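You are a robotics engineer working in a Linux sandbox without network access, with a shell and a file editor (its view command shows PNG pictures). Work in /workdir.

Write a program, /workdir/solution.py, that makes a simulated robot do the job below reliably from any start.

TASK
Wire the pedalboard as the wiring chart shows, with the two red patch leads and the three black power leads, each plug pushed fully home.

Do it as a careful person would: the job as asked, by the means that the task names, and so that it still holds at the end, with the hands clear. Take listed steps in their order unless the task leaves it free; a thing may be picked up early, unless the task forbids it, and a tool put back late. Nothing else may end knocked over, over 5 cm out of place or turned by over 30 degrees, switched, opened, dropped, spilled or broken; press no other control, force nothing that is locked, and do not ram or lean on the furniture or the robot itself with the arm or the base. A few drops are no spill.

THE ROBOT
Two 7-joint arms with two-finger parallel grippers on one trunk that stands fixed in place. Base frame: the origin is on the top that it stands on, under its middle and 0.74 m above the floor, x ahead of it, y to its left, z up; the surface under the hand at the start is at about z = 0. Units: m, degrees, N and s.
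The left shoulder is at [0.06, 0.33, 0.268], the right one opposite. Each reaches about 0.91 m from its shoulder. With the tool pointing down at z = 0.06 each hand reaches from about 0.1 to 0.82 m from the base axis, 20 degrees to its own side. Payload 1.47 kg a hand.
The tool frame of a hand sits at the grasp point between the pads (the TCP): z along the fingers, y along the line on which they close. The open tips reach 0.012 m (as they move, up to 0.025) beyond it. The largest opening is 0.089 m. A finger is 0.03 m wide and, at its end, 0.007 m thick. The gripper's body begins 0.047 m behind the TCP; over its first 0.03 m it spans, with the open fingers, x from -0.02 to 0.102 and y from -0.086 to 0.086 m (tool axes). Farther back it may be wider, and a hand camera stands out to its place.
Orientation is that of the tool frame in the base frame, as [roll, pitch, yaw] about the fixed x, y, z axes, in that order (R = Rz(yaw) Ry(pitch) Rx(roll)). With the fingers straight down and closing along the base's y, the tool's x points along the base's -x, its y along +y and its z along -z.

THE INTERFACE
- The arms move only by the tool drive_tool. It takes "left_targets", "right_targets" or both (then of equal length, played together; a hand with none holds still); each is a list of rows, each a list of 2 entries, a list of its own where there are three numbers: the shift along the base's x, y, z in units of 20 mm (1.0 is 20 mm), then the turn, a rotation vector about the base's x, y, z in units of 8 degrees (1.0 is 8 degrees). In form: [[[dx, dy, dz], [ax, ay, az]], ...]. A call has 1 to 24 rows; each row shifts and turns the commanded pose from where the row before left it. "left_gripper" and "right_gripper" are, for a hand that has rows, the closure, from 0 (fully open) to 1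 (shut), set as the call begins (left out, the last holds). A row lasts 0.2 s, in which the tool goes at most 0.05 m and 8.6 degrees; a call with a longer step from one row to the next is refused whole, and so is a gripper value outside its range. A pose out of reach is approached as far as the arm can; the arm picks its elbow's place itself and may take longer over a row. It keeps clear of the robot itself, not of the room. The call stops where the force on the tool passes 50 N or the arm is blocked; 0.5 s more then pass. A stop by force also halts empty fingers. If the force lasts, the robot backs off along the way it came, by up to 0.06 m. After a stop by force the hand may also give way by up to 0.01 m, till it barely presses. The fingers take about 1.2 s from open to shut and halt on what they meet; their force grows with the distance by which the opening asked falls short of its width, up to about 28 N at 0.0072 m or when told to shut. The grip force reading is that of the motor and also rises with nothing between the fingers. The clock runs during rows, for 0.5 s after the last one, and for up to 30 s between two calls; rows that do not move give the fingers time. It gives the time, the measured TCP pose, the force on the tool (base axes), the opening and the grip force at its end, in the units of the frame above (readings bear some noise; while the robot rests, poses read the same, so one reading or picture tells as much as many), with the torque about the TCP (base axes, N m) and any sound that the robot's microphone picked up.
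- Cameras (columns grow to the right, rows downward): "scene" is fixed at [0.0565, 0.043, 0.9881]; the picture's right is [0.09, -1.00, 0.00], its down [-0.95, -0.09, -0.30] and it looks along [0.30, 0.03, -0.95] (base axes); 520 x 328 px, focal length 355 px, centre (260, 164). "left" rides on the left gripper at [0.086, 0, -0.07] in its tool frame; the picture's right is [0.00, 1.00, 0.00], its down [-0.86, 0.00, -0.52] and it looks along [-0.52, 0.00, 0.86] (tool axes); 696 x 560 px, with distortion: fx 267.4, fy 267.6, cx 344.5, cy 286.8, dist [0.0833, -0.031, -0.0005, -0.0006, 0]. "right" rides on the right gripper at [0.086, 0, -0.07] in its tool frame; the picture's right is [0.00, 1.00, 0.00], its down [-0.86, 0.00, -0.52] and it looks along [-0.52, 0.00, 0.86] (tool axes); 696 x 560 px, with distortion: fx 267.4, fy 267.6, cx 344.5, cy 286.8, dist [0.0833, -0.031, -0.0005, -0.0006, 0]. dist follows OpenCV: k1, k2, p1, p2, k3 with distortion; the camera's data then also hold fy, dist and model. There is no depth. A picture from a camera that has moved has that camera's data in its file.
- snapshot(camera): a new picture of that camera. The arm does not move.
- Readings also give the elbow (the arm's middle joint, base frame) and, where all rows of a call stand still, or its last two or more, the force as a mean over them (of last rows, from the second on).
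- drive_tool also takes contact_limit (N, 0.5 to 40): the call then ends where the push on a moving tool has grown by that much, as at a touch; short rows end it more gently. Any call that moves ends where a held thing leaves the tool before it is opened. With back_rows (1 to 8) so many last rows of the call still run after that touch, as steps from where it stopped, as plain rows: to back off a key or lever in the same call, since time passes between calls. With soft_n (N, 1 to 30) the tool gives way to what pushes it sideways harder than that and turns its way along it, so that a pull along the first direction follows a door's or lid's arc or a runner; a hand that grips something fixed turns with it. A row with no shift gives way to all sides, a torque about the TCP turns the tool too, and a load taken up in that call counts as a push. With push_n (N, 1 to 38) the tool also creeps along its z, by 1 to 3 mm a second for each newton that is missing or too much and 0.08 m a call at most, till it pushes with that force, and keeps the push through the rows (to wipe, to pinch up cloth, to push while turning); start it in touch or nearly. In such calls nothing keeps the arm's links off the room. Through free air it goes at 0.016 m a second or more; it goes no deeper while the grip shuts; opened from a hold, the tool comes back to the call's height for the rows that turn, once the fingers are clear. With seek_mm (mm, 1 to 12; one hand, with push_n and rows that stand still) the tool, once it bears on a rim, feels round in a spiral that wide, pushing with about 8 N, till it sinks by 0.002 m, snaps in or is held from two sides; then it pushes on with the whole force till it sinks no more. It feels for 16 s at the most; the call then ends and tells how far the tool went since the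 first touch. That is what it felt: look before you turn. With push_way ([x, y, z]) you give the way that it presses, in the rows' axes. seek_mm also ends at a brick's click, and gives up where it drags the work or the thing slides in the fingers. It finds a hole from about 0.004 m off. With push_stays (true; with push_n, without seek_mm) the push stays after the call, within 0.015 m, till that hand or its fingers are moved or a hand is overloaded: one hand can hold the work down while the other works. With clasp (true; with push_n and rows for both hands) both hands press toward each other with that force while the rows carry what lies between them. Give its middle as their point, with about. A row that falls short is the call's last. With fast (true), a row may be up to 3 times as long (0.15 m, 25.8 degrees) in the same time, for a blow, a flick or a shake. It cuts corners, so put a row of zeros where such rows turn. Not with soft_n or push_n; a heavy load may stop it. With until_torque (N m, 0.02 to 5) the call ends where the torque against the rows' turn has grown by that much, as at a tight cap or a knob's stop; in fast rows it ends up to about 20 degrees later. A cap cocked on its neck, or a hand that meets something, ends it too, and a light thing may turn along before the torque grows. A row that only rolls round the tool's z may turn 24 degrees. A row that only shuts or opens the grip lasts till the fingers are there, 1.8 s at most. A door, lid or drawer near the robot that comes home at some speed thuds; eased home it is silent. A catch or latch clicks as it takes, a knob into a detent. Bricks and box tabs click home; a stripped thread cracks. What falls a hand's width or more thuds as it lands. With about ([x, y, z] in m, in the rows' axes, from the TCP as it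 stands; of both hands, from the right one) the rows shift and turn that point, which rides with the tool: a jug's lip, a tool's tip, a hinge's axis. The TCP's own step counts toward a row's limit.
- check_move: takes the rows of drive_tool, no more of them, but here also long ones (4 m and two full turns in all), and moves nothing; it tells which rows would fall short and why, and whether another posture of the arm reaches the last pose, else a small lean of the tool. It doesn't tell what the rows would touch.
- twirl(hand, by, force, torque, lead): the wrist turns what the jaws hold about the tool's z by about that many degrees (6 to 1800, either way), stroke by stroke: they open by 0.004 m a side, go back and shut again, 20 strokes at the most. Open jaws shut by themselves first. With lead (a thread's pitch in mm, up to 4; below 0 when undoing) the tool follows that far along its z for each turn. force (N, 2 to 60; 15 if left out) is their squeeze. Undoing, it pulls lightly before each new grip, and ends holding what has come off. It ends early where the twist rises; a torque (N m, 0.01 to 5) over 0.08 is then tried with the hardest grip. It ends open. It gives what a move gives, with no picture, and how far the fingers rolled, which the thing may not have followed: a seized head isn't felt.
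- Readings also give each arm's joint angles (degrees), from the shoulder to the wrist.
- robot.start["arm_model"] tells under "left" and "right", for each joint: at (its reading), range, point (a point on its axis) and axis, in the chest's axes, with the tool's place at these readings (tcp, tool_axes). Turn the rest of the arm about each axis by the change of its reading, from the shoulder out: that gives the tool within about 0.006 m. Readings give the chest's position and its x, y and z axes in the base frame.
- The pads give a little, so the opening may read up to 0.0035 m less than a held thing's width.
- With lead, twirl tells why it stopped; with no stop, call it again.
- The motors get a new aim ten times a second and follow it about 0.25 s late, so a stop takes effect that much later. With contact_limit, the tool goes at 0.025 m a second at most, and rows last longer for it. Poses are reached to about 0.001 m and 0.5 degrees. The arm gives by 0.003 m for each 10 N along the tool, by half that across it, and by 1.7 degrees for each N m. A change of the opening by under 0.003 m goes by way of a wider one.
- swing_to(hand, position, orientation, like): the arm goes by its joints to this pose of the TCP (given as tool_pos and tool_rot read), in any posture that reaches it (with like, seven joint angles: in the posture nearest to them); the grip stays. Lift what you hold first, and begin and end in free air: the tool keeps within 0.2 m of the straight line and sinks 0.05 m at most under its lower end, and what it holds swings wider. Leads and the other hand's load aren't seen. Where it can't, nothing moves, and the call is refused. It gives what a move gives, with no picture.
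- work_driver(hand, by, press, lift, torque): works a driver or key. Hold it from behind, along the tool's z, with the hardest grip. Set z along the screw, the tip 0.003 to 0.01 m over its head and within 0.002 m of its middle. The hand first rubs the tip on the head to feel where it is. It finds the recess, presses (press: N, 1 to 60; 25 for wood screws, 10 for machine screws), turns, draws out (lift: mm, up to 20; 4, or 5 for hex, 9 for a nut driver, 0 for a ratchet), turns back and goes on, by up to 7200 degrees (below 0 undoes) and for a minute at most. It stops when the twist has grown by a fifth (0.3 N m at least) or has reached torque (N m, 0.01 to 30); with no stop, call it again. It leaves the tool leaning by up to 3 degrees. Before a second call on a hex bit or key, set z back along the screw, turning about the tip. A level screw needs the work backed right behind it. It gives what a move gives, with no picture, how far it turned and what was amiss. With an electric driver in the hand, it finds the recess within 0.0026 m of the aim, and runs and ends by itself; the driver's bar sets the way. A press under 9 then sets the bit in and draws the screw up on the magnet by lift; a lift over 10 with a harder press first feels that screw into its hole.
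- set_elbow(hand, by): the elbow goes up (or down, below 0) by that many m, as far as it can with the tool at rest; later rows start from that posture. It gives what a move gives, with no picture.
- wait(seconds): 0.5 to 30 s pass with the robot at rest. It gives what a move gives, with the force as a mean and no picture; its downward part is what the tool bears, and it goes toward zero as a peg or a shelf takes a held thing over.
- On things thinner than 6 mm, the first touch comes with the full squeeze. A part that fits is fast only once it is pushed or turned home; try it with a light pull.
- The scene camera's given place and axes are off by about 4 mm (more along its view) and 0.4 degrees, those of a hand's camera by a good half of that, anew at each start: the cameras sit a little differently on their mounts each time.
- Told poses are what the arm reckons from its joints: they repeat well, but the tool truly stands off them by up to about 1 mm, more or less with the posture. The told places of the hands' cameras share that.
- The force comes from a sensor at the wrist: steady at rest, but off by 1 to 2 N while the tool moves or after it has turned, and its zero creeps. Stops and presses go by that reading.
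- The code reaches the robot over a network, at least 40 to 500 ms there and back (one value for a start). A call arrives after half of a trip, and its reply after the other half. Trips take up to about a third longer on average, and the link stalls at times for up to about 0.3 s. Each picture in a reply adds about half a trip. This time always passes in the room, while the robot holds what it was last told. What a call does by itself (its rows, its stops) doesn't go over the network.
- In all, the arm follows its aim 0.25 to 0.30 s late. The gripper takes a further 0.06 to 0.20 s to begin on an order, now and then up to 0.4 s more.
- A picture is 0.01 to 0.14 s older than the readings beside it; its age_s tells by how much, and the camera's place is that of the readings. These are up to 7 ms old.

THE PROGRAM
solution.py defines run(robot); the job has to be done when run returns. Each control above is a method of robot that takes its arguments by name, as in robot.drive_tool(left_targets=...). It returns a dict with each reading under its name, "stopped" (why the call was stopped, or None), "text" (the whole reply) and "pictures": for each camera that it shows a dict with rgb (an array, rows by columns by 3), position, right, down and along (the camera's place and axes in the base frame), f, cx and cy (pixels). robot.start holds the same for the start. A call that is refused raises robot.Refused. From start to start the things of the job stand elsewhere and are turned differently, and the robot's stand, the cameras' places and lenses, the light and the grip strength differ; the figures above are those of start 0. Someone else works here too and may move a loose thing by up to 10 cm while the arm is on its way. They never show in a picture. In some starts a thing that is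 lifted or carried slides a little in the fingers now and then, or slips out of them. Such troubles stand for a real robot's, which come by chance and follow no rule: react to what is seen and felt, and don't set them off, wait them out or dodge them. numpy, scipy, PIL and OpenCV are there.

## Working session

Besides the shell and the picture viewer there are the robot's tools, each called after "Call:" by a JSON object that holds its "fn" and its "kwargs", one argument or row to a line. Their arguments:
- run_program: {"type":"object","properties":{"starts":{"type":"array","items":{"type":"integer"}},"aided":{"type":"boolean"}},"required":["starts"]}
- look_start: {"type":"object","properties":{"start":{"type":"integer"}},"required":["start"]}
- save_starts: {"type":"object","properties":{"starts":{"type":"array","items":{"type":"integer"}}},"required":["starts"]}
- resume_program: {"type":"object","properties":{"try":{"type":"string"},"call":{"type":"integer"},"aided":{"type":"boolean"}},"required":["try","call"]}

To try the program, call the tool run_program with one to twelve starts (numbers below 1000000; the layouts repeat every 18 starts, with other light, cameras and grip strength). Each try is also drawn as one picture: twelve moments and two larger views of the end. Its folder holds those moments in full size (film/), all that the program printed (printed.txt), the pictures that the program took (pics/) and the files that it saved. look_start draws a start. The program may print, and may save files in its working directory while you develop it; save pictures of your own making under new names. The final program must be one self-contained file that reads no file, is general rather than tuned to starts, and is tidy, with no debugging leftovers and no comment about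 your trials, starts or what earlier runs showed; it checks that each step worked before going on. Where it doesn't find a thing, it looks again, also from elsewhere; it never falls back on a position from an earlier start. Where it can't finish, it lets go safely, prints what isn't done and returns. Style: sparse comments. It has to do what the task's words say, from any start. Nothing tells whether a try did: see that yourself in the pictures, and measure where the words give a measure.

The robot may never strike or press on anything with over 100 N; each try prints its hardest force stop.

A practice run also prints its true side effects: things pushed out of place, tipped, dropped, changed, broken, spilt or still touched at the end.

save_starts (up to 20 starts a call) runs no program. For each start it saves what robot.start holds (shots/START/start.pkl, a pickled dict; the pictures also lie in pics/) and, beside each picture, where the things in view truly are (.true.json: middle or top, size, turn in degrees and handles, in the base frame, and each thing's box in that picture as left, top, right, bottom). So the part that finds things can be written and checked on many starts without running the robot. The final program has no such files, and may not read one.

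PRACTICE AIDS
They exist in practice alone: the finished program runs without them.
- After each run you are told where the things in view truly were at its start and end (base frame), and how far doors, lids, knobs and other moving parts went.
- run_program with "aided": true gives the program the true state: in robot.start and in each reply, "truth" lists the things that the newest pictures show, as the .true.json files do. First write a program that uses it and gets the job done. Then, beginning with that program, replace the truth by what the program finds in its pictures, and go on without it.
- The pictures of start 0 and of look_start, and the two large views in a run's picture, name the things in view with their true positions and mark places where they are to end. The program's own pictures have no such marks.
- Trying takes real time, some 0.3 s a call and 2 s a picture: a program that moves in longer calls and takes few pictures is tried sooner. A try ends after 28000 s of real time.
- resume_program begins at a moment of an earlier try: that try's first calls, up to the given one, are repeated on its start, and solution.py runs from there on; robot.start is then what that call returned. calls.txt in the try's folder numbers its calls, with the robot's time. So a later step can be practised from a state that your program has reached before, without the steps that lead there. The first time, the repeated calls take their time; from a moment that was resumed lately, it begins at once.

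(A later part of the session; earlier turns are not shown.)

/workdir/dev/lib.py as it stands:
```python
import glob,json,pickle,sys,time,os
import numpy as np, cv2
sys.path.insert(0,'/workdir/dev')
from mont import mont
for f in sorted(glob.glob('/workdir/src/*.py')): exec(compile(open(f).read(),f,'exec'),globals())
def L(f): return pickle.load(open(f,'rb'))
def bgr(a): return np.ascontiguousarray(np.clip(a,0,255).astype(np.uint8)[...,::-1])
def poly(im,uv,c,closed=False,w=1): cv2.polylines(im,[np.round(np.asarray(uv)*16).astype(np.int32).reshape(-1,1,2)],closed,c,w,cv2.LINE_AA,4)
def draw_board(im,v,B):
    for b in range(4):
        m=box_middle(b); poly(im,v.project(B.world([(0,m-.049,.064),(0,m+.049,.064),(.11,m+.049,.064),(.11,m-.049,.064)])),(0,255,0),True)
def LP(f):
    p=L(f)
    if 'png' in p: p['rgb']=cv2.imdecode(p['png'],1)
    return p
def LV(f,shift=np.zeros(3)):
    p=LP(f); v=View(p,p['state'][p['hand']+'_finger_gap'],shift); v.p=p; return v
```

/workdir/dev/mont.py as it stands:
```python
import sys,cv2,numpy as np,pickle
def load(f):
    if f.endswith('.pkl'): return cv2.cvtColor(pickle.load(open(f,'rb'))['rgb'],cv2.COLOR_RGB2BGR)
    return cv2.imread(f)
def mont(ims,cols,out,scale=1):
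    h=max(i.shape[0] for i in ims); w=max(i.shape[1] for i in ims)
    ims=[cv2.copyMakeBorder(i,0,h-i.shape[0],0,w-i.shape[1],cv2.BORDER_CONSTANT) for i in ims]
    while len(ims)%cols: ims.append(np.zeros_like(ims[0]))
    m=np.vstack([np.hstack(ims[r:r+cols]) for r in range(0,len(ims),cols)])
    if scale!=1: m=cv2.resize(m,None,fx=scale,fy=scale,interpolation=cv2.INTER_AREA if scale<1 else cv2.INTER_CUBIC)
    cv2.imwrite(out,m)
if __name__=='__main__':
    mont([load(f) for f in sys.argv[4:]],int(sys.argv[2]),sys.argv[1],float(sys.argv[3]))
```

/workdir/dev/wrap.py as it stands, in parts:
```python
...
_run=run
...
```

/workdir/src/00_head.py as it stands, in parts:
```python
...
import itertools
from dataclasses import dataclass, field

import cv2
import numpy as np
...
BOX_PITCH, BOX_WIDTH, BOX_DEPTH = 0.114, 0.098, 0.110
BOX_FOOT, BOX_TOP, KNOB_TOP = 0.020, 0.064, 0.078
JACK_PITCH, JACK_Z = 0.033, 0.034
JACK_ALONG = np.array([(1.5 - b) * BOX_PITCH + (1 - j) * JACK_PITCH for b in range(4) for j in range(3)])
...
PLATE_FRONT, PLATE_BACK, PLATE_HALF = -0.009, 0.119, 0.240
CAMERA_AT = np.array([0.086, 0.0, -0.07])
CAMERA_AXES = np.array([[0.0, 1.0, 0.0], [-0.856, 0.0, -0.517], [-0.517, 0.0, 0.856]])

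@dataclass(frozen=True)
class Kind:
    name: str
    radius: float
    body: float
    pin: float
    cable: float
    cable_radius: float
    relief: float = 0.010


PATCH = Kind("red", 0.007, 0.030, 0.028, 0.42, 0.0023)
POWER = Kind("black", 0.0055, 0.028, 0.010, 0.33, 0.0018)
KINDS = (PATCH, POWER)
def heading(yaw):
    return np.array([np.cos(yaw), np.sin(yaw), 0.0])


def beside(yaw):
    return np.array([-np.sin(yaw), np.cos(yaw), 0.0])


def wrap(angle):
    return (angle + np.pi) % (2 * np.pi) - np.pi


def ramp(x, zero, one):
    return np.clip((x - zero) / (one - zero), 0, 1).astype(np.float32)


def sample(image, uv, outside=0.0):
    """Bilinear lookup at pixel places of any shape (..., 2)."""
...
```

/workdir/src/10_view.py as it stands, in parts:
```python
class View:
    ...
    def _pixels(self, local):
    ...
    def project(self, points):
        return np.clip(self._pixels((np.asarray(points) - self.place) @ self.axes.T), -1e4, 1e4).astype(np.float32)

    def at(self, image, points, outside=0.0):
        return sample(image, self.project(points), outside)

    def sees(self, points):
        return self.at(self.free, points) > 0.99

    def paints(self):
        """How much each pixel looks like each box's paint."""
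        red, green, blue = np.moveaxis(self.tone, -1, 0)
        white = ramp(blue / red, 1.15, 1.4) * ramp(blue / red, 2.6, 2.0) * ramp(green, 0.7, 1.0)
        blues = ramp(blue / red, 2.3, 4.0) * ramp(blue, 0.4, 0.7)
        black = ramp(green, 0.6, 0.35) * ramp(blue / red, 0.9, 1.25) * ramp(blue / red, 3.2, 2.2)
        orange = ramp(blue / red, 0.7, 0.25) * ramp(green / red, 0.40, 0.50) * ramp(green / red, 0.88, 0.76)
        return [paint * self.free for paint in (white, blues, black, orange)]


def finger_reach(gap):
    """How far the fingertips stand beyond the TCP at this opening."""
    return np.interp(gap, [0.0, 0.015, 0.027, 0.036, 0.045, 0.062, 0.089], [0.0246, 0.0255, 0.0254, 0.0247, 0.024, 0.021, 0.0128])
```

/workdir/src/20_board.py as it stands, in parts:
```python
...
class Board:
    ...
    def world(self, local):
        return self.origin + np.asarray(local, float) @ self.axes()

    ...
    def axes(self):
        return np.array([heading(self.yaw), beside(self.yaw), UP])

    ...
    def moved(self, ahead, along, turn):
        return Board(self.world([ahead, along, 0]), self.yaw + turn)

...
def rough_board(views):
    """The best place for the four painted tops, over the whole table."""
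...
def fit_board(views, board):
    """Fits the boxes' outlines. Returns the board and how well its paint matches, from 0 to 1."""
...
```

View /workdir/v/a.png

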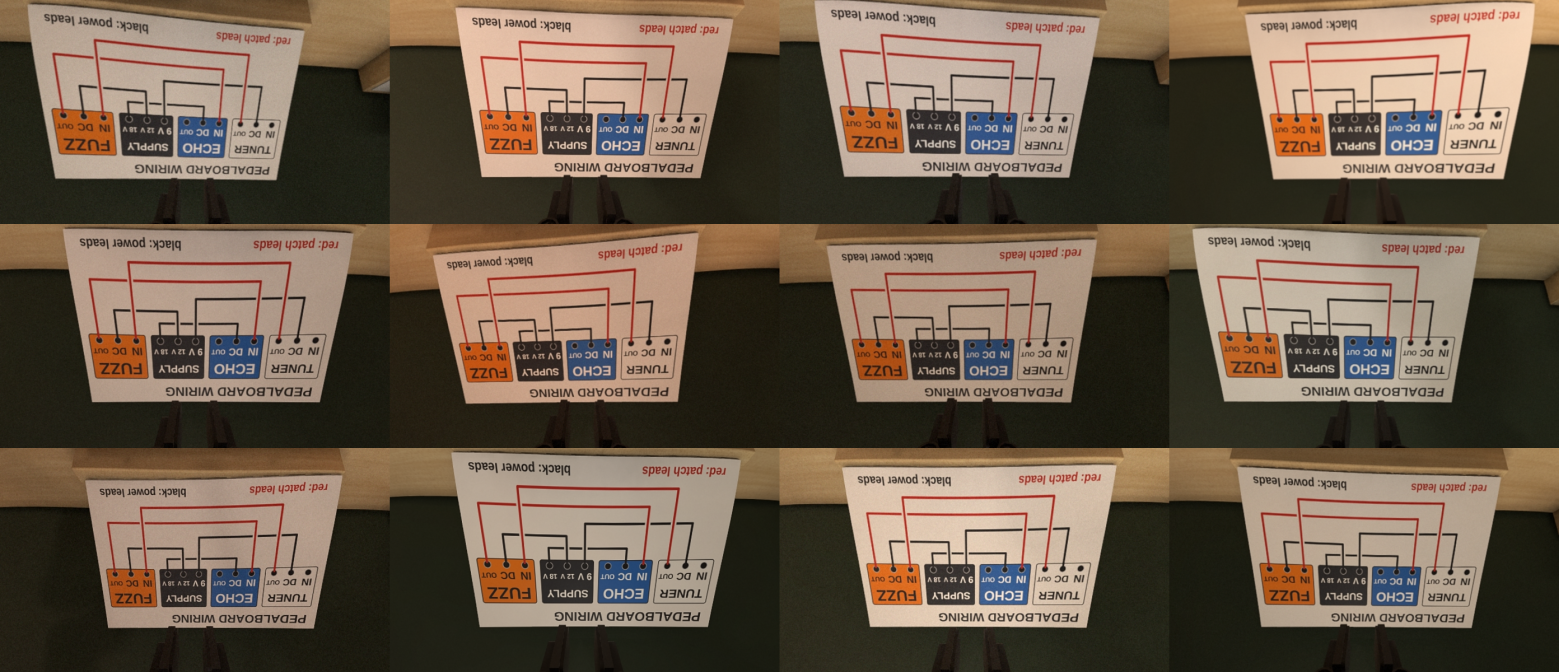

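View /workdir/v/b.png

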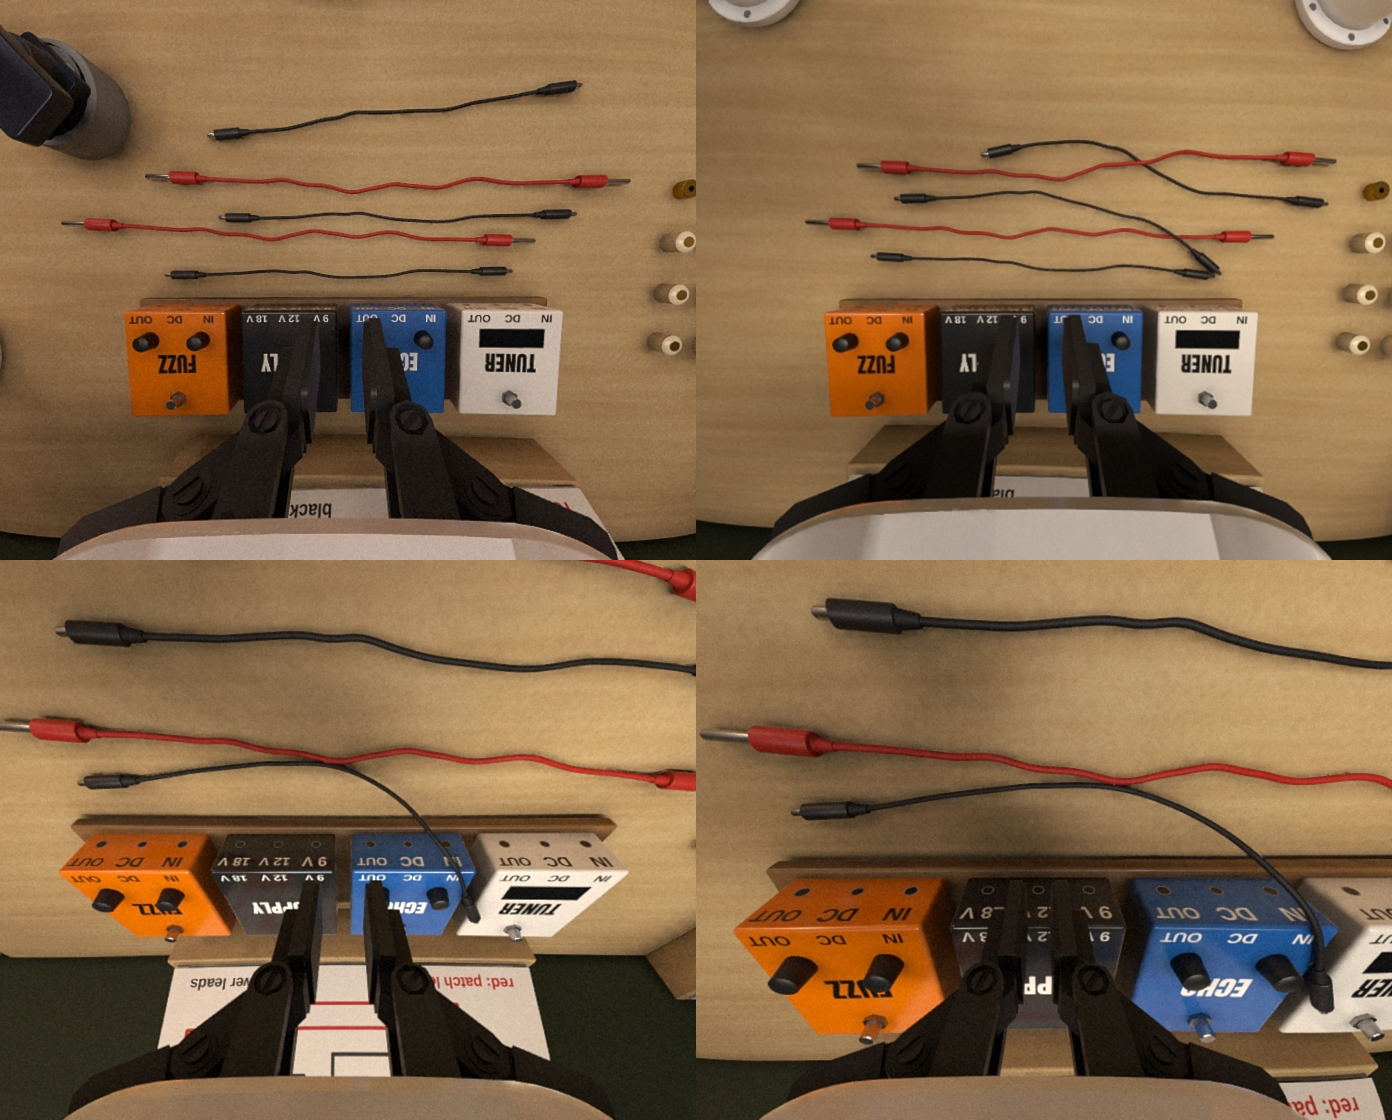

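```bash
cd /workdir; cat > src/30_chart.py <<'E'
CHART_SIZE = (840, 560)


def flatten_chart(view):
    """The chart's sheet seen square on, or None."""
    matrix = np.array([[view.focal[0], 0, view.centre[0]], [0, view.focal[1], view.centre[1]], [0, 0, 1]])
    rgb = cv2.undistort(view.rgb, matrix, view.dist) + 1
    smooth = cv2.GaussianBlur(rgb, (0, 0), 1.0)
    paper = np.percentile(smooth[:380, :, 2], 92)
    colour = np.median(smooth[:380][smooth[:380, :, 2] >= paper], axis=0)
    bright = (smooth[..., 2] > 0.55 * colour[2]) & (smooth[..., 2] / smooth[..., 0] > 0.85 * colour[2] / colour[0])
    bright[440:] = False
    bright = cv2.morphologyEx(bright.astype(np.uint8), cv2.MORPH_OPEN, np.ones((2, 2), np.uint8))
    outlines, _ = cv2.findContours(bright, cv2.RETR_EXTERNAL, cv2.CHAIN_APPROX_NONE)
    if not outlines:
        return None
    outline = max(outlines, key=cv2.contourArea)[:, 0].astype(np.float32)
    if cv2.contourArea(outline) < 20000:
        return None
    corners = np.array([outline[np.argmax(outline @ way)] for way in ((1, 1), (-1, 1), (-1, -1), (1, -1))])
    sides = []
    for a, b in zip(corners, np.roll(corners, -1, axis=0)):
        way = (b - a) / np.linalg.norm(b - a)
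        share = (outline - a) @ way / np.linalg.norm(b - a)
        near = (abs((outline - a) @ [-way[1], way[0]]) < 10) & (abs(share - 0.5) < 0.44)
        if near.sum() < 30:
            return None
        dx, dy, x, y = cv2.fitLine(outline[near], cv2.DIST_L1, 0, 0.01, 0.01).ravel()
        sides.append(np.cross([x, y, 1], [x + dx, y + dy, 1]))
    meets = np.array([np.cross(sides[k - 1], sides[k]) for k in range(4)])
    width, height = CHART_SIZE
    warp = cv2.getPerspectiveTransform((meets[:, :2] / meets[:, 2:]).astype(np.float32),
                                       np.float32([(0, 0), (width, 0), (width, height), (0, height)]))
    return cv2.warpPerspective(rgb, warp, CHART_SIZE, flags=cv2.INTER_CUBIC)


E
cat > /tmp/a.py <<'E'
exec(open('/workdir/dev/lib.py').read())
ims=[bgr(flatten_chart(LV(f))) for f in sorted(glob.glob('runs/005*/p004*'))]
print(len(ims))
m=np.mean(ims,0).astype(np.uint8)
for x in range(0,840,50): cv2.line(m,(x,0),(x,12),(255,0,0))
for x in range(0,560,50): cv2.line(m,(0,x),(12,x),(255,0,0))
mont([m,ims[8]],2,'v/a.png',0.9)
E
python3 /tmp/a.py
```

```text
12
```

View /workdir/v/a.png

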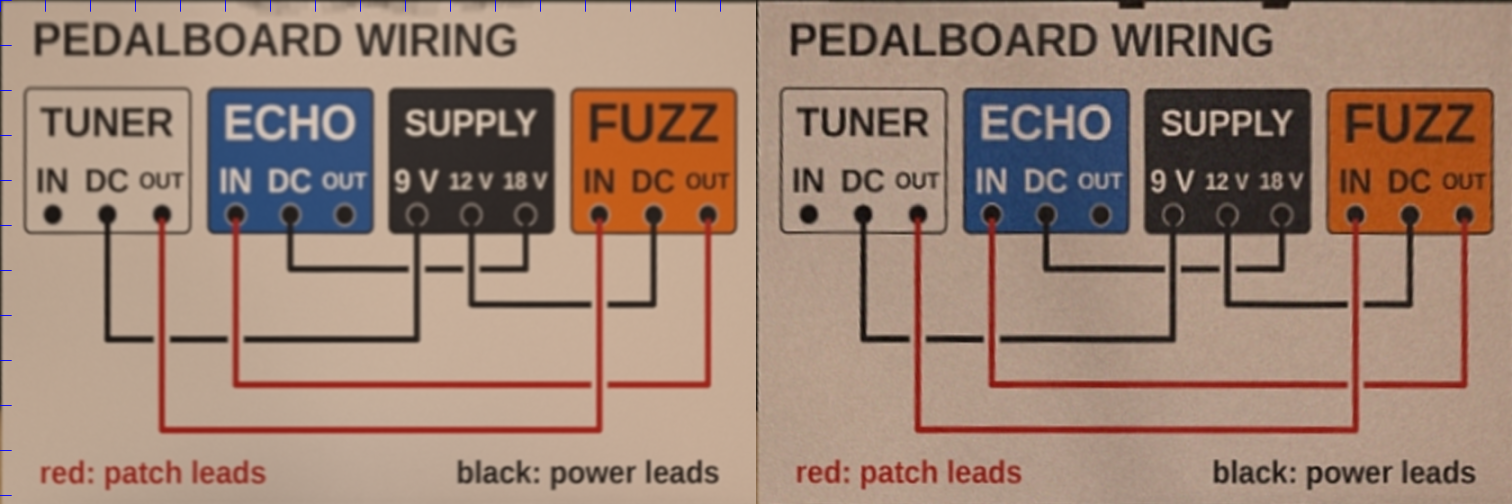

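```bash
cd /workdir; cat >> src/30_chart.py <<'E'
def read_chart(view):
    """The chart's links as (kind, jack, jack), or None if it can't be read in this view."""
    sheet = flatten_chart(view)
    if sheet is None:
        return None
    paper = cv2.blur(cv2.dilate(cv2.GaussianBlur(sheet, (0, 0), 2), np.ones((31, 31))), (31, 31))
    shade = sheet / np.maximum(paper, 1)
    ink = shade[..., 1] < 0.62
    top, bottom = 272, 500
    drops = []
    for jack in range(12):
        column = round(119 + 202.3 * (jack // 3) + 60.5 * (jack % 3 - 1))
        strip = ink[top:bottom, column - 7:column + 8].any(axis=1)
        length = int(np.argmin(np.r_[strip, False]))
        if length > 12:
            patch = np.s_[top:top + length, column - 7:column + 8]
            red, green, _ = np.median(shade[patch][ink[patch]], axis=0)
            drops.append((jack, column, top + length - 4, PATCH if red > 1.5 * green else POWER))
    links = []
    for (a, left, level, kind), (b, right, other_level, other_kind) in itertools.combinations(drops, 2):
        if kind is other_kind and abs(level - other_level) < 9:
            if ink[level - 8:level + 8, left:right].any(axis=0).mean() > 0.6:
                links.append((kind, a, b))
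    used = [jack for _, *jacks in links for jack in jacks]
    fitting = all((kind is POWER) == (jack % 3 == 1 or jack // 3 == 2) for kind, *jacks in links for jack in jacks)
    complete = sorted(kind.name for kind, _, _ in links) == ["black"] * 3 + ["red"] * 2
    return links if complete and fitting and len(set(used)) == len(drops) == 10 else None


E
cat > /tmp/a.py <<'E'
exec(open('/workdir/dev/lib.py').read())
for f in sorted(glob.glob('runs/005*/p004*')):
    print([(k.name,a,b) for k,a,b in read_chart(LV(f))])
ims=[]
for f in sorted(glob.glob('runs/005*/p011*'))[:4]:
    v=LV(f); g=v.p['state']['left_finger_gap']
    im=bgr(255*(v.rgb/255)**0.6)[290:420,280:410]; im=cv2.resize(im,None,fx=4,fy=4,interpolation=cv2.INTER_CUBIC)
    r=finger_reach(g)
    for s in(-1,1):
        P=np.array([(.015,s*(g/2+.007),r-.02),(.015,s*(g/2+.007),r),(.015,s*g/2,r),(-.015,s*g/2,r),(-.015,s*g/2,r-.02)])
        uv=v._pixels((P-CAMERA_AT)@CAMERA_AXES.T)
        poly(im,(uv-[280,290]+0.5)*4-0.5,(0,255,0))
    ims.append(im)
mont(ims,4,'v/a.png',0.75)
E
python3 /tmp/a.py
```

```text
[('black', 1, 6), ('red', 2, 9), ('red', 3, 11), ('black', 4, 8), ('black', 7, 10)]
[('black', 1, 6), ('red', 2, 9), ('red', 3, 11), ('black', 4, 8), ('black', 7, 10)]
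[('black', 1, 6), ('red', 2, 9), ('red', 3, 11), ('black', 4, 8), ('black', 7, 10)]
[('black', 1, 6), ('red', 2, 9), ('red', 3, 11), ('black', 4, 8), ('black', 7, 10)]
[('black', 1, 6), ('red', 2, 9), ('red', 3, 11), ('black', 4, 8), ('black', 7, 10)]
[('black', 1, 6), ('red', 2, 9), ('red', 3, 11), ('black', 4, 8), ('black', 7, 10)]
[('black', 1, 6), ('red', 2, 9), ('red', 3, 11), ('black', 4, 8), ('black', 7, 10)]
[('black', 1, 6), ('red', 2, 9), ('red', 3, 11), ('black', 4, 8), ('black', 7, 10)]
[('black', 1, 6), ('red', 2, 9), ('red', 3, 11), ('black', 4, 8), ('black', 7, 10)]
[('black', 1, 6), ('red', 2, 9), ('red', 3, 11), ('black', 4, 8), ('black', 7, 10)]
[('black', 1, 6), ('red', 2, 9), ('red', 3, 11), ('black', 4, 8), ('black', 7, 10)]
[('black', 1, 6), ('red', 2, 9), ('red', 3, 11), ('black', 4, 8), ('black', 7, 10)]
```

View /workdir/v/a.png

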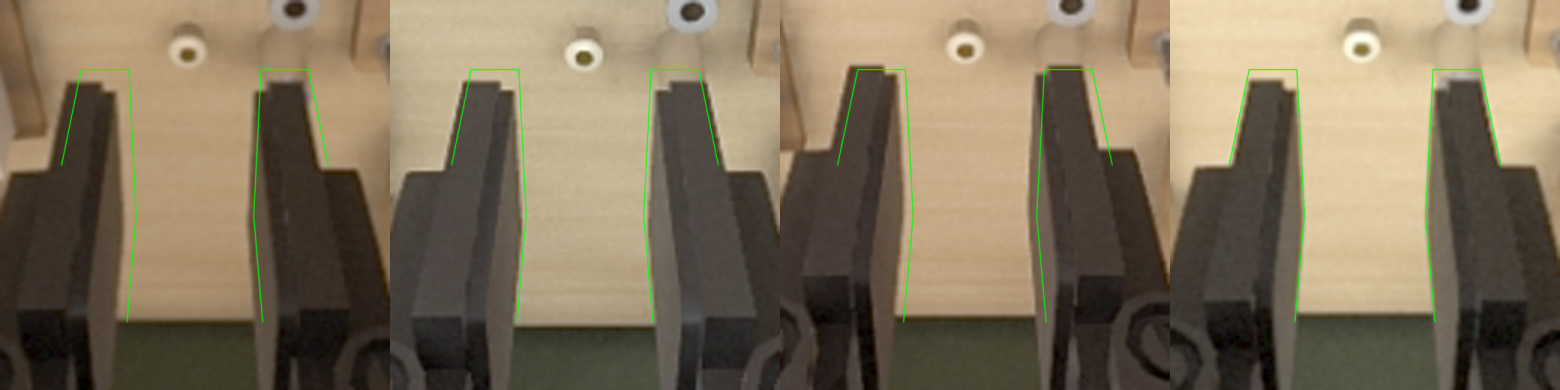

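```bash
cd /workdir; cat > /tmp/a.py <<'E'
exec(open('/workdir/dev/lib.py').read())
ims=[]
for s,k,o,res in[(24,6,(0.45,0.32),0.001),(34,6,(0.45,0.32),0.001),(32,6,(0.45,0.32),0.001)]:
    v=LV(f'runs/005_start{s}/p{k:03d}_run.pkl')
    u,w=np.meshgrid(np.arange(520)*res,np.arange(150)*res)
    X=np.stack([o[0]-w,o[1]-u,0*u+0.005],-1)
    t=v.at(v.tone,X)
    M=np.linalg.inv(np.array([[1,1,1],[1,.3,.33],[1,1.17,1.54]]))
    a=t@M
    bg=cv2.GaussianBlur(cv2.morphologyEx(cv2.GaussianBlur(t[...,1],(0,0),1.5),cv2.MORPH_CLOSE,np.ones((25,25))),(0,0),5)
    g=lambda x: np.repeat(np.clip(x*200+20,0,255).astype(np.uint8)[...,None],3,2)
    ims.append(np.vstack([bgr(v.at(v.rgb,X)),g(a[...,0]/bg),g(a[...,1]/bg),g(a[...,2]/bg),g(t[...,0]/bg),g(t[...,1]/bg)]))
mont(ims,3,'v/a.png',1)
E
python3 /tmp/a.py
```

```text
(no output)
```

View /workdir/v/a.png

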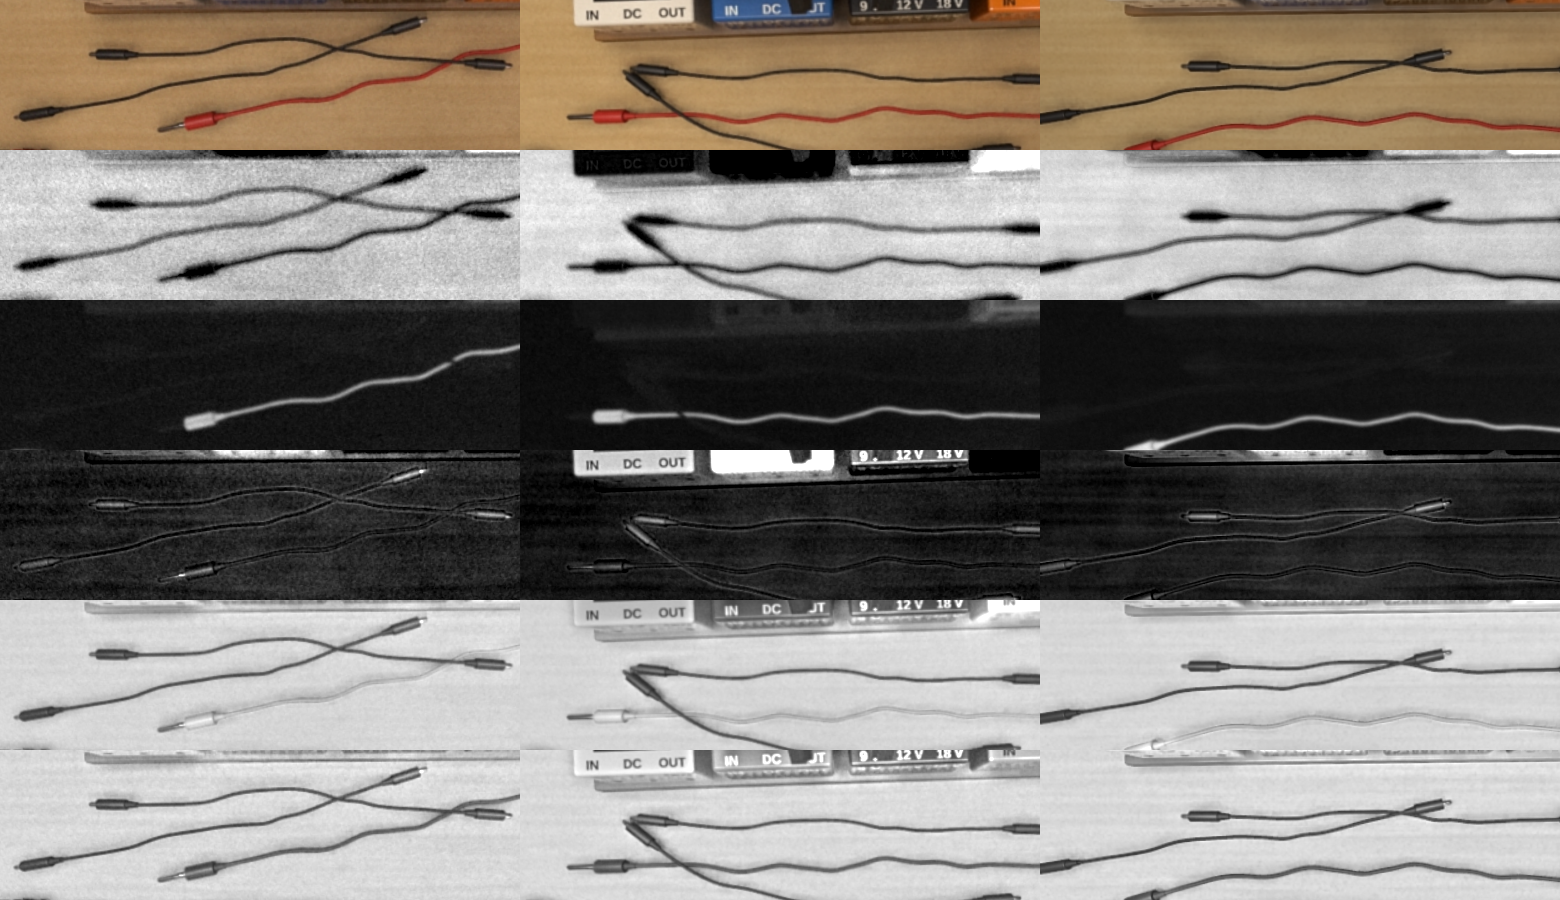

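```bash
cd /workdir; python3 - <<'E'
s=open('src/10_view.py').read()
s=s.replace('''def finger_reach(gap):''','''    @cached_property
    def layers(self):
        """Per pixel: how red, how black, and how unlike the bare table it is."""
        wood, red, _ = np.moveaxis(self.tone @ UNMIX, -1, 0)
        bright = np.maximum(self.tone[..., 1], 0.05)
        bare = ((abs(wood / bright - 1) < 0.4) & (abs(red / bright) < 0.12) & (bright > 0.35)) * self.free
        small = cv2.resize(np.dstack([bright * bare, bare]).astype(np.float32), None, fx=0.25, fy=0.25, interpolation=cv2.INTER_AREA)
        spread = sum(cv2.GaussianBlur(small, (0, 0), sigma) * weight for sigma, weight in ((4, 1), (14, 0.05)))
        light = cv2.resize((spread[..., 0] + 1e-5) / (spread[..., 1] + 1e-5), bright.shape[::-1])
        redness = ramp(red / light, 0.10, 0.55) * ramp(red / np.maximum(self.tone[..., 0], 0.1), 0.15, 0.5)
        foreign = ramp(cv2.GaussianBlur(wood, (0, 0), 0.7) / light, 0.62, 0.2)
        dark = ramp(self.tone[..., 0] / light, 0.72, 0.36)
        sheen = ramp(foreign, 0.6, 1.0) * ramp(self.tone[..., 0] / light, 1.0, 0.7)
        black = np.maximum(dark, sheen) * (1 - ramp(redness, 0.15, 0.6))
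        return np.dstack([redness, black, np.maximum(np.maximum(redness, black), foreign)])

    def finger_fit(self, gap):
        """How well the fingers' outline fits the picture, for each shift of the camera in SHIFTS."""
        tip, half = finger_reach(gap) + TIP_SEEN, gap / 2
        probes = []
        for side in (-1, 1):
            edges = [((0.015, side * (half + y), tip), (0, -1)) for y in np.linspace(0.003, 0.006, 8)]
            edges += [((0.015, side * (half + 0.007), tip - z), (side, 0)) for z in np.linspace(0.002, 0.016, 6)]
            edges += [((x, side * half, tip), (-side, 0)) for x in np.linspace(-0.012, 0.01, 6)]
            for point, out in edges:
                local = (np.array(point) - CAMERA_AT) @ CAMERA_AXES.T
                uv = self._pixels(local - SHIFTS)
                probes.append([uv + np.multiply(out, 1.2), uv - np.multiply(out, 1.2)])
        shade = cv2.GaussianBlur(self.tone[..., 0], (0, 0), 0.6)
        outer, inner = np.moveaxis(sample(shade, np.array(probes)), 1, 0)
        return np.clip(outer - inner, -0.2, 0.8).mean(axis=0)


def finger_reach(gap):''').replace('''for paint in (white, blues, black, orange)]


    @cached''','''for paint in (white, blues, black, orange)]

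    @cached''')
open('src/10_view.py','w').write(s)
s=open('src/00_head.py').read()
s=s.replace("from dataclasses import dataclass, field\n","from dataclasses import dataclass, field\nfrom functools import cached_property\n")
s=s.replace("\n\n\n@dataclass(frozen=True)","""
TIP_SEEN = 0.0
SHIFTS = np.array([(x, y, 0) for x in np.linspace(-0.005, 0.005, 51) for y in np.linspace(-0.005, 0.005, 51)])
# Takes a colour, relative to the table's, apart into wood, red and grey.
UNMIX = np.linalg.inv([[1, 1, 1], [1, 0.3, 0.33], [1, 1.17, 1.54]]).astype(np.float32)


@dataclass(frozen=True)""")
s=s.replace("""    name: str
""","""    name: str
    layer: int
""").replace('Kind("red",','Kind("red", 0,').replace('Kind("black",','Kind("black", 1,')
open('src/00_head.py','w').write(s)
E
cat >> src/20_board.py <<'E'
def jack_marks(view, board, ahead, along):
    """How much each of the twelve places looks like an empty jack, for the board shifted by each (ahead, along)."""
    angles = np.linspace(0, 2 * np.pi, 12, endpoint=False)
    circle = np.stack([0 * angles, np.cos(angles), np.sin(angles)], -1)
    shade = np.log(view.rgb.max(axis=-1) + 12)
    shifts = np.stack([ahead, along, 0 * ahead], -1)[..., None, :]
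    marks = []
    for jack in range(12):
        rim = 0.0034 if jack % 3 == 1 and jack // 3 != 2 else 0.0039
        centre = shifts + [0, JACK_ALONG[jack], JACK_Z]
        hole, ring, face = (view.at(shade, board.world(centre + circle * r)) for r in (0.0016, rim, rim + 0.0022))
        if jack // 3 == 2:
            rise = 2.5 * (ring - np.maximum(hole, face - 0.1))
        else:
            rise = (ring + face) / 2 - hole - 0.5 * np.ptp(hole, axis=-1, keepdims=True)
        mark = np.sort(rise, axis=-1)[..., :8].mean(axis=-1)
        marks.append(np.clip(mark, 0, 0.6) / 0.6 * view.sees(board.world(centre[..., 0, :])))
    return np.array(marks)


def fit_jacks(view, board, empty, target=None, reach=0.008):
    """Shifts the board so that its empty jacks fit the picture. Returns it and each jack's mark there."""
    for step in (0.0008, 0.0002):
        span = np.arange(-reach, reach + step / 2, step)
        ahead, along = np.meshgrid(span, span, indexing="ij")
        marks = jack_marks(view, board, ahead, along)
        aim = JACK_ALONG[target] if target is not None else 0.0
        weights = np.isin(range(12), empty) / (1 + ((JACK_ALONG - aim) / (0.06 if target is not None else 1)) ** 2)
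        total = ndimage.gaussian_filter(np.tensordot(weights, marks, 1), 0.0005 / step, mode="nearest")
        best = np.unravel_index(np.argmax(total), total.shape)
        board, reach = board.moved(ahead[best], along[best], 0), 0.002
    return board, marks[:, best[0], best[1]]


E
cat > src/40_leads.py <<'E'
@dataclass
class Plug:
    """front is the middle of the body's front face; the pin points along yaw."""
    kind: Kind
    front: np.ndarray
    yaw: float
    score: float = 0.0

    def at(self, ahead):
        return self.front + heading(self.yaw) * ahead

    @property
    def middle(self):
        return self.at(-self.kind.body / 2)

    @property
    def tail(self):
        return self.at(-self.kind.body - self.kind.relief)


def plug_scores(view, kind, fronts, yaws):
    """How much the picture looks like a level plug at each of these places."""
    axis = np.stack([np.cos(yaws), np.sin(yaws), 0 * yaws], -1)
    sight = fronts - view.place
    across = np.cross(axis, sight)
    across /= np.linalg.norm(across, axis=-1, keepdims=True)
    slant = abs((sight * axis).sum(-1)) / np.linalg.norm(np.cross(axis, sight), axis=-1)
    r, length, pin = kind.radius, kind.body, kind.pin
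    bulge = slant[:, None, None] * r

    def look(aheads, sides, outward=0):
        ahead = np.array(aheads)[None, :, None] + outward * bulge
        points = fronts[:, None, None] + ahead[..., None] * axis[:, None, None]
        points = points + np.array(sides)[None, None, :, None] * across[:, None, None]
        uv = view.project(points)
        values = sample(view.layers, uv)
        hidden = sample(view.free, uv) < 0.5
        values[hidden] = 0.4
        return values[..., kind.layer], values[..., 1 - kind.layer], values[..., 2]

    stations = np.linspace(-length + 0.0015, -0.0015, 8)
    own, other, _ = look(stations, [-r + 0.0014, 0, r - 0.0014])
    filled = np.minimum(own + 0.6 * other, 1)
    body = 0.5 * filled.mean(axis=1).min(axis=1) + 0.25 * filled.min(axis=2).mean(axis=1) + 0.25 * own.mean(axis=(1, 2))
    flanks = look(stations, [-r - 0.0018, r + 0.0018])[0].mean(axis=1)
    shoulders = look([0.002, 0.004], [-r + 0.0004, r - 0.0004], 0.5)[0].mean(axis=1)
    neck = look([-length - 0.003, -length - 0.006, -length - 0.009], [-r - 0.0003, r + 0.0003], -0.5)[0].mean(axis=1)
    own, other, _ = look(-length - np.array([0.002, 0.005, 0.008, 0.012, 0.016, 0.02, 0.024]), [-0.0015, 0, 0.0015])
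    tail = np.minimum(own + 0.6 * other, 1).max(axis=2).mean(axis=1)
    own, _, anything = look(np.linspace(0.003, pin - 0.003, 4), [0])
    metal = (anything - own * (kind is PATCH)).mean(axis=(1, 2))
    beyond = look(np.array([0.014, 0.018, 0.022]), [-r * 0.7, 0, r * 0.7])[0].max(axis=2).mean(axis=1)
    clutter = sum(weight * (0.7 * pair.min(axis=1) + 0.3 * pair.max(axis=1))
                  for weight, pair in ((0.6, flanks), (0.35, shoulders), (0.25, neck)))
    return body * (0.45 + 0.4 * tail + 0.15 * metal) - clutter - 0.3 * beyond


def refine_plug(view, plug):
    """Climbs to the best fit nearby."""
    steps = np.array(list(itertools.product((0, -1, 1), repeat=3)), float)
    middle, yaw, half = plug.middle, plug.yaw, plug.kind.body / 2
    for size in (0.002, 0.002, 0.001, 0.001, 0.0005, 0.0005, 0.00025):
        yaws = yaw + steps[:, 2] * size * 35
        middles = middle + size * (steps[:, :1] * heading(yaw) + 0.6 * steps[:, 1:2] * beside(yaw))
        scores = plug_scores(view, plug.kind, middles + half * np.stack([np.cos(yaws), np.sin(yaws), 0 * yaws], -1), yaws)
        best = np.argmax(scores)
        middle, yaw = middles[best], yaws[best]
    return Plug(plug.kind, middle + half * heading(yaw), wrap(yaw), float(scores[best]))


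def behind_board(view, board, points):
    """True where the line of sight to a point passes through a box, or the point lies under the board."""
    local, eye = board.local(points), board.local(view.place)
    hidden = (abs(local[..., 1]) < PLATE_HALF - 0.003) & (local[..., 0] > PLATE_FRONT + 0.002) & (local[..., 0] < PLATE_BACK)
    for height in (BOX_FOOT, 0.042, BOX_TOP):
        share = (height - local[..., 2]) / (eye[2] - local[..., 2])
        x, y = (local[..., k] + share * (eye[k] - local[..., k]) for k in (0, 1))
        hidden |= (share > 0) & (abs(y) < 0.222) & (x > -0.001) & (x < BOX_DEPTH + 0.002)
    return hidden


def find_plugs(view, board, kind, centre, half_size, floor=0.25):
    """The plugs that lie on the table in a rectangle, in the board's axes about a centre, the best first."""
    step = 0.0015
    grid = np.meshgrid(*(np.arange(-half, half, step) for half in half_size), indexing="ij")
    points = np.array([*centre[:2], kind.radius]) + np.stack([*grid, 0 * grid[0]], -1) @ board.axes()
    colour = view.at(view.layers, points)[..., kind.layer] * view.sees(points) * ~behind_board(view, board, points)
    thick = cv2.GaussianBlur(colour, (0, 0), 0.55 * kind.radius / step)
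    wide = cv2.GaussianBlur(colour, (0, 0), 2.5 * kind.radius / step)
    thick[(thick < 0.6) | (wide > 0.72)] = 0
    seeds = []
    while len(seeds) < 150 and thick.max() > 0:
        row, column = np.unravel_index(np.argmax(thick), thick.shape)
        seeds.append(points[row, column])
        cv2.circle(thick, (int(column), int(row)), 3, 0, -1)
    if not seeds:
        return []
    turns = np.linspace(-np.pi, np.pi, 36, endpoint=False)
    yaws = np.tile(turns, len(seeds))
    fronts = np.repeat(seeds, len(turns), axis=0) + kind.body / 2 * np.stack([np.cos(yaws), np.sin(yaws), 0 * yaws], -1)
    scores = plug_scores(view, kind, fronts, yaws)
    tried, found = [], []
    for k in np.argsort(-scores)[:300]:
        rough = Plug(kind, fronts[k], yaws[k])
        if scores[k] < floor - 0.3 or len(tried) >= 30:
            break
        if all(np.linalg.norm(rough.middle - p.middle) > 0.012 or abs(wrap(rough.yaw - p.yaw)) > 0.4 for p in tried):
            tried.append(rough)
            found.append(refine_plug(view, rough))
    plugs = []
    for plug in sorted(found, key=lambda p: -p.score):
        if plug.score > floor and not any(overlap(plug, other) for other in plugs):
            plugs.append(plug)
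    return plugs


def overlap(a, b):
    """Whether two fits claim the same body."""
    spots = np.linspace(0.15, 0.85, 8)
    first, second = (np.array([p.at(-p.kind.body * s) for s in spots]) for p in (a, b))
    return (np.linalg.norm(first[:, None] - second, axis=-1).min(axis=1) < 0.0065).mean() > 0.3


E
cat >> dev/lib.py <<'E'
def draw_plug(im,v,p,c=(0,255,0)):
    s=beside(p.yaw)*p.kind.radius
    poly(im,v.project(np.array([p.front+s,p.at(-p.kind.body)+s,p.at(-p.kind.body)-s,p.front-s,p.at(p.kind.pin)])),c,True)
    u=v.project(p.middle); cv2.putText(im,'%.2f'%p.score,(int(u[0])-12,int(u[1])-9),0,0.35,c)
def true_plugs(T,kind):
    nm='patch plug' if kind is PATCH else 'power plug'
    return [np.array(t['centre']) for t in T if t['name']==nm]
def centre_of(p): return p.at((p.kind.pin-p.kind.body-p.kind.relief)/2)
E
cat > /tmp/a.py <<'E'
exec(open('/workdir/dev/lib.py').read())
S=[]
for f in sorted(glob.glob('runs/005*/p011*')):
    v=LV(f); m=v.finger_fit(v.p['state']['left_finger_gap']); S.append(SHIFTS[m.argmax()]*1000); print(S[-1][:2].round(1),m.max().round(2),end='; ')
print(np.mean(S,0),np.std(S,0))
for f in sorted(glob.glob('runs/005*/p006*')):
    v=LV(f); B,q=fit_board([v],rough_board([v])); t0=time.time(); out=[]
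    for kind in KINDS:
        P=find_plugs(v,B,kind,B.world([-0.12,0,0]),(0.25,0.46)); T=true_plugs(v.p['truth'],kind)
        for p in P:
            d=[np.linalg.norm(centre_of(p)-t) for t in T]
            out.append('%.2f%s'%(p.score,'/%d'%round(min(d)*1000) if min(d)<0.007 else 'X'))
        out.append('(%d) |'%len(T))
    print(f[9:16],*out,round(time.time()-t0,1))
    v=LV(f.replace('p006','p008')); B2,m=fit_jacks(v,B,range(12)); print('    ',(B.local(B2.origin)*1000).round(1),m.round(1),end=' ')
    v=LV(f.replace('p006','p010')); B2,m=fit_jacks(v,B,range(12),8); print('    ',(B.local(B2.origin)*1000).round(1),m.round(1)[3:])
E
python3 /tmp/a.py
```

```text
[ 1.2 -1.8] 0.43; [ 1.  -1.6] 0.38; [1.4 0.6] 0.57; [ 0.  -1.4] 0.58; [ 2.  -0.6] 0.42; [-0.6 -1.2] 0.33; [-2.   0.8] 0.32; [ 0.4 -1. ] 0.29; [-0.6 -1. ] 0.47; [-2.2  0.2] 0.63; [0.4 0.6] 0.37; [-0.2 -1. ] 0.46; [ 0.06666667 -0.61666667  0.        ] [1.2337837  0.88490426 0.        ]
start19 0.90/2 0.86/3 0.84/3 0.83/3 (4) | 0.96/6 0.95/4 0.90/3 0.89/2 0.83/2 0.70/2 (6) | 1.0
     [2.6 0.2 0. ] [1.  0.7 0.9 0.5 0.5 0.5 0.4 0.4 0.2 0.  0.  0. ]      [ 1.2 -0.6  0. ] [0.3 0.3 0.3 0.  0.3 0.  1.  0.9 0.8]
start20 0.93/2 0.93/3 0.91/2 0.90/2 (4) | 0.96/1 0.96/2 0.96/2 0.90/4 0.87/2 0.86/2 (6) | 0.6
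     [ 1.2 -0.2  0. ] [1.  1.  1.  0.7 0.5 0.5 1.  1.  0.9 1.  0.9 1. ]      [ 0.2 -0.4  0. ] [0.  0.  0.2 0.  1.  0.  1.  1.  1. ]
start21 0.94X 0.93/7 0.90/6 0.87/6 (4) | 0.97/7 0.97/5 0.96/6 0.94/4 0.92/3 0.90/4 (6) | 0.6
     [-0.8 -0.6  0. ] [0.7 0.5 0.8 0.6 0.6 0.6 1.  0.8 0.5 0.  0.  0. ]      [-0.4 -3.   0. ] [0.  0.  0.  0.  0.  0.  1.  1.  0.9]
start23 0.94/5 0.90/6 0.87/5 0.82/6 (4) | 0.96/5 0.94/5 0.83/4 0.82/5 0.78/5 0.69/4 (6) | 0.6
     [1.8 5.8 0. ] [0.9 0.9 1.  0.  0.  0.  0.  0.  0.  0.  0.  0. ]      [ 0.2 -3.4  0. ] [0.  0.  0.  0.  0.  0.  1.  0.9 0.5]
start24 0.97/3 0.92X 0.92/1 0.89/4 (4) | 0.98/1 0.96/3 0.96/1 0.95/4 0.94/1 0.93/2 (6) | 0.6
     [-1.2  2.   0. ] [0.  0.1 0.8 0.5 0.7 0.9 0.  0.  0.  0.  0.  0. ]      [-5.2 -2.8  0. ] [0.  0.  0.  0.  0.  0.  1.  0.9 0. ]
start25 0.90/3 0.89/3 0.86/1 0.68/1 (4) | 0.94/4 0.92/2 0.92/3 0.90/1 0.89/3 0.85/3 0.33X 0.31X 0.31X 0.28X (6) | 0.8
     [0.  0.6 0. ] [0.7 0.8 1.  0.2 0.3 0.4 0.8 0.8 0.9 0.9 0.5 0.6]      [-1.2 -0.2  0. ] [0.  0.  0.2 0.  1.  0.  1.  0.9 1. ]
start27 0.90/1 0.90/3 0.89/1 0.86/2 (4) | 0.95/1 0.95/1 0.94/2 0.94/1 0.92/1 0.90/2 (6) | 0.6
     [-1.   0.2  0. ] [0.6 0.4 0.6 0.2 0.7 0.7 1.  0.8 0.9 0.9 0.7 0.9]      [-1.2 -1.   0. ] [0.1 0.  0.  0.  1.  0.  1.  0.3 0.9]
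start29 0.96/1 0.89/2 0.88/1 0.85/2 (4) | 0.93/1 0.92/1 0.90/2 0.89/1 0.87/1 0.75/2 (6) | 0.7
     [ 1.  -0.6  0. ] [1.  0.2 1.  1.  1.  0.8 1.  1.  1.  1.  0.6 0.9]      [ 0.6 -1.   0. ] [0.6 0.6 0.7 0.  1.  0.  1.  1.  1. ]
start30 0.97/4 0.93/2 0.93X 0.93/2 (4) | 0.98/3 0.98/4 0.98/3 0.97/1 0.96/4 0.95/4 0.52X 0.42X 0.39X 0.35X (6) | 1.2
     [1.4 2.8 0. ] [0.9 0.9 1.  0.5 0.1 0.  0.  0.  0.  0.  0.  0. ]      [ 1.  -3.2  0. ] [0. 0. 0. 0. 0. 0. 1. 1. 1.]
start32 0.97/4 0.96/7 0.92/4 0.90/4 (4) | 0.99/5 0.99/4 0.98/1 0.98/1 0.97/3 0.94/2 (6) | 1.2
     [1.4 3.4 0. ] [1. 1. 1. 0. 0. 0. 0. 0. 0. 0. 0. 0.]      [ 0.2 -5.4  0. ] [0.  0.  0.  0.  0.  0.  1.  1.  0.7]
start33 0.93/2 0.92/1 0.91/2 0.86/2 (4) | 0.98/1 0.96/1 0.96/1 0.95/1 0.90/1 (6) | 1.2
     [ 0.8 -1.4  0. ] [0.  0.  0.  0.1 0.2 0.4 1.  1.  1.  0.5 0.  0. ]      [-0. -1.  0.] [0.1 0.  0.3 0.  1.  0.  1.  0.6 0.5]
start34 0.93/1 0.92/2 0.89/0 0.87/1 (4) | 0.98/1 0.97/2 0.96/1 0.90/1 0.84/1 0.76/2 (6) | 1.2
     [0. 0. 0.] [0.9 0.9 0.7 0.3 0.2 0.3 0.7 0.8 0.8 1.  0.6 0.6]      [-0.8  0.2  0. ] [0.1 0.1 0.2 0.  1.  0.  1.  0.9 0.9]
```

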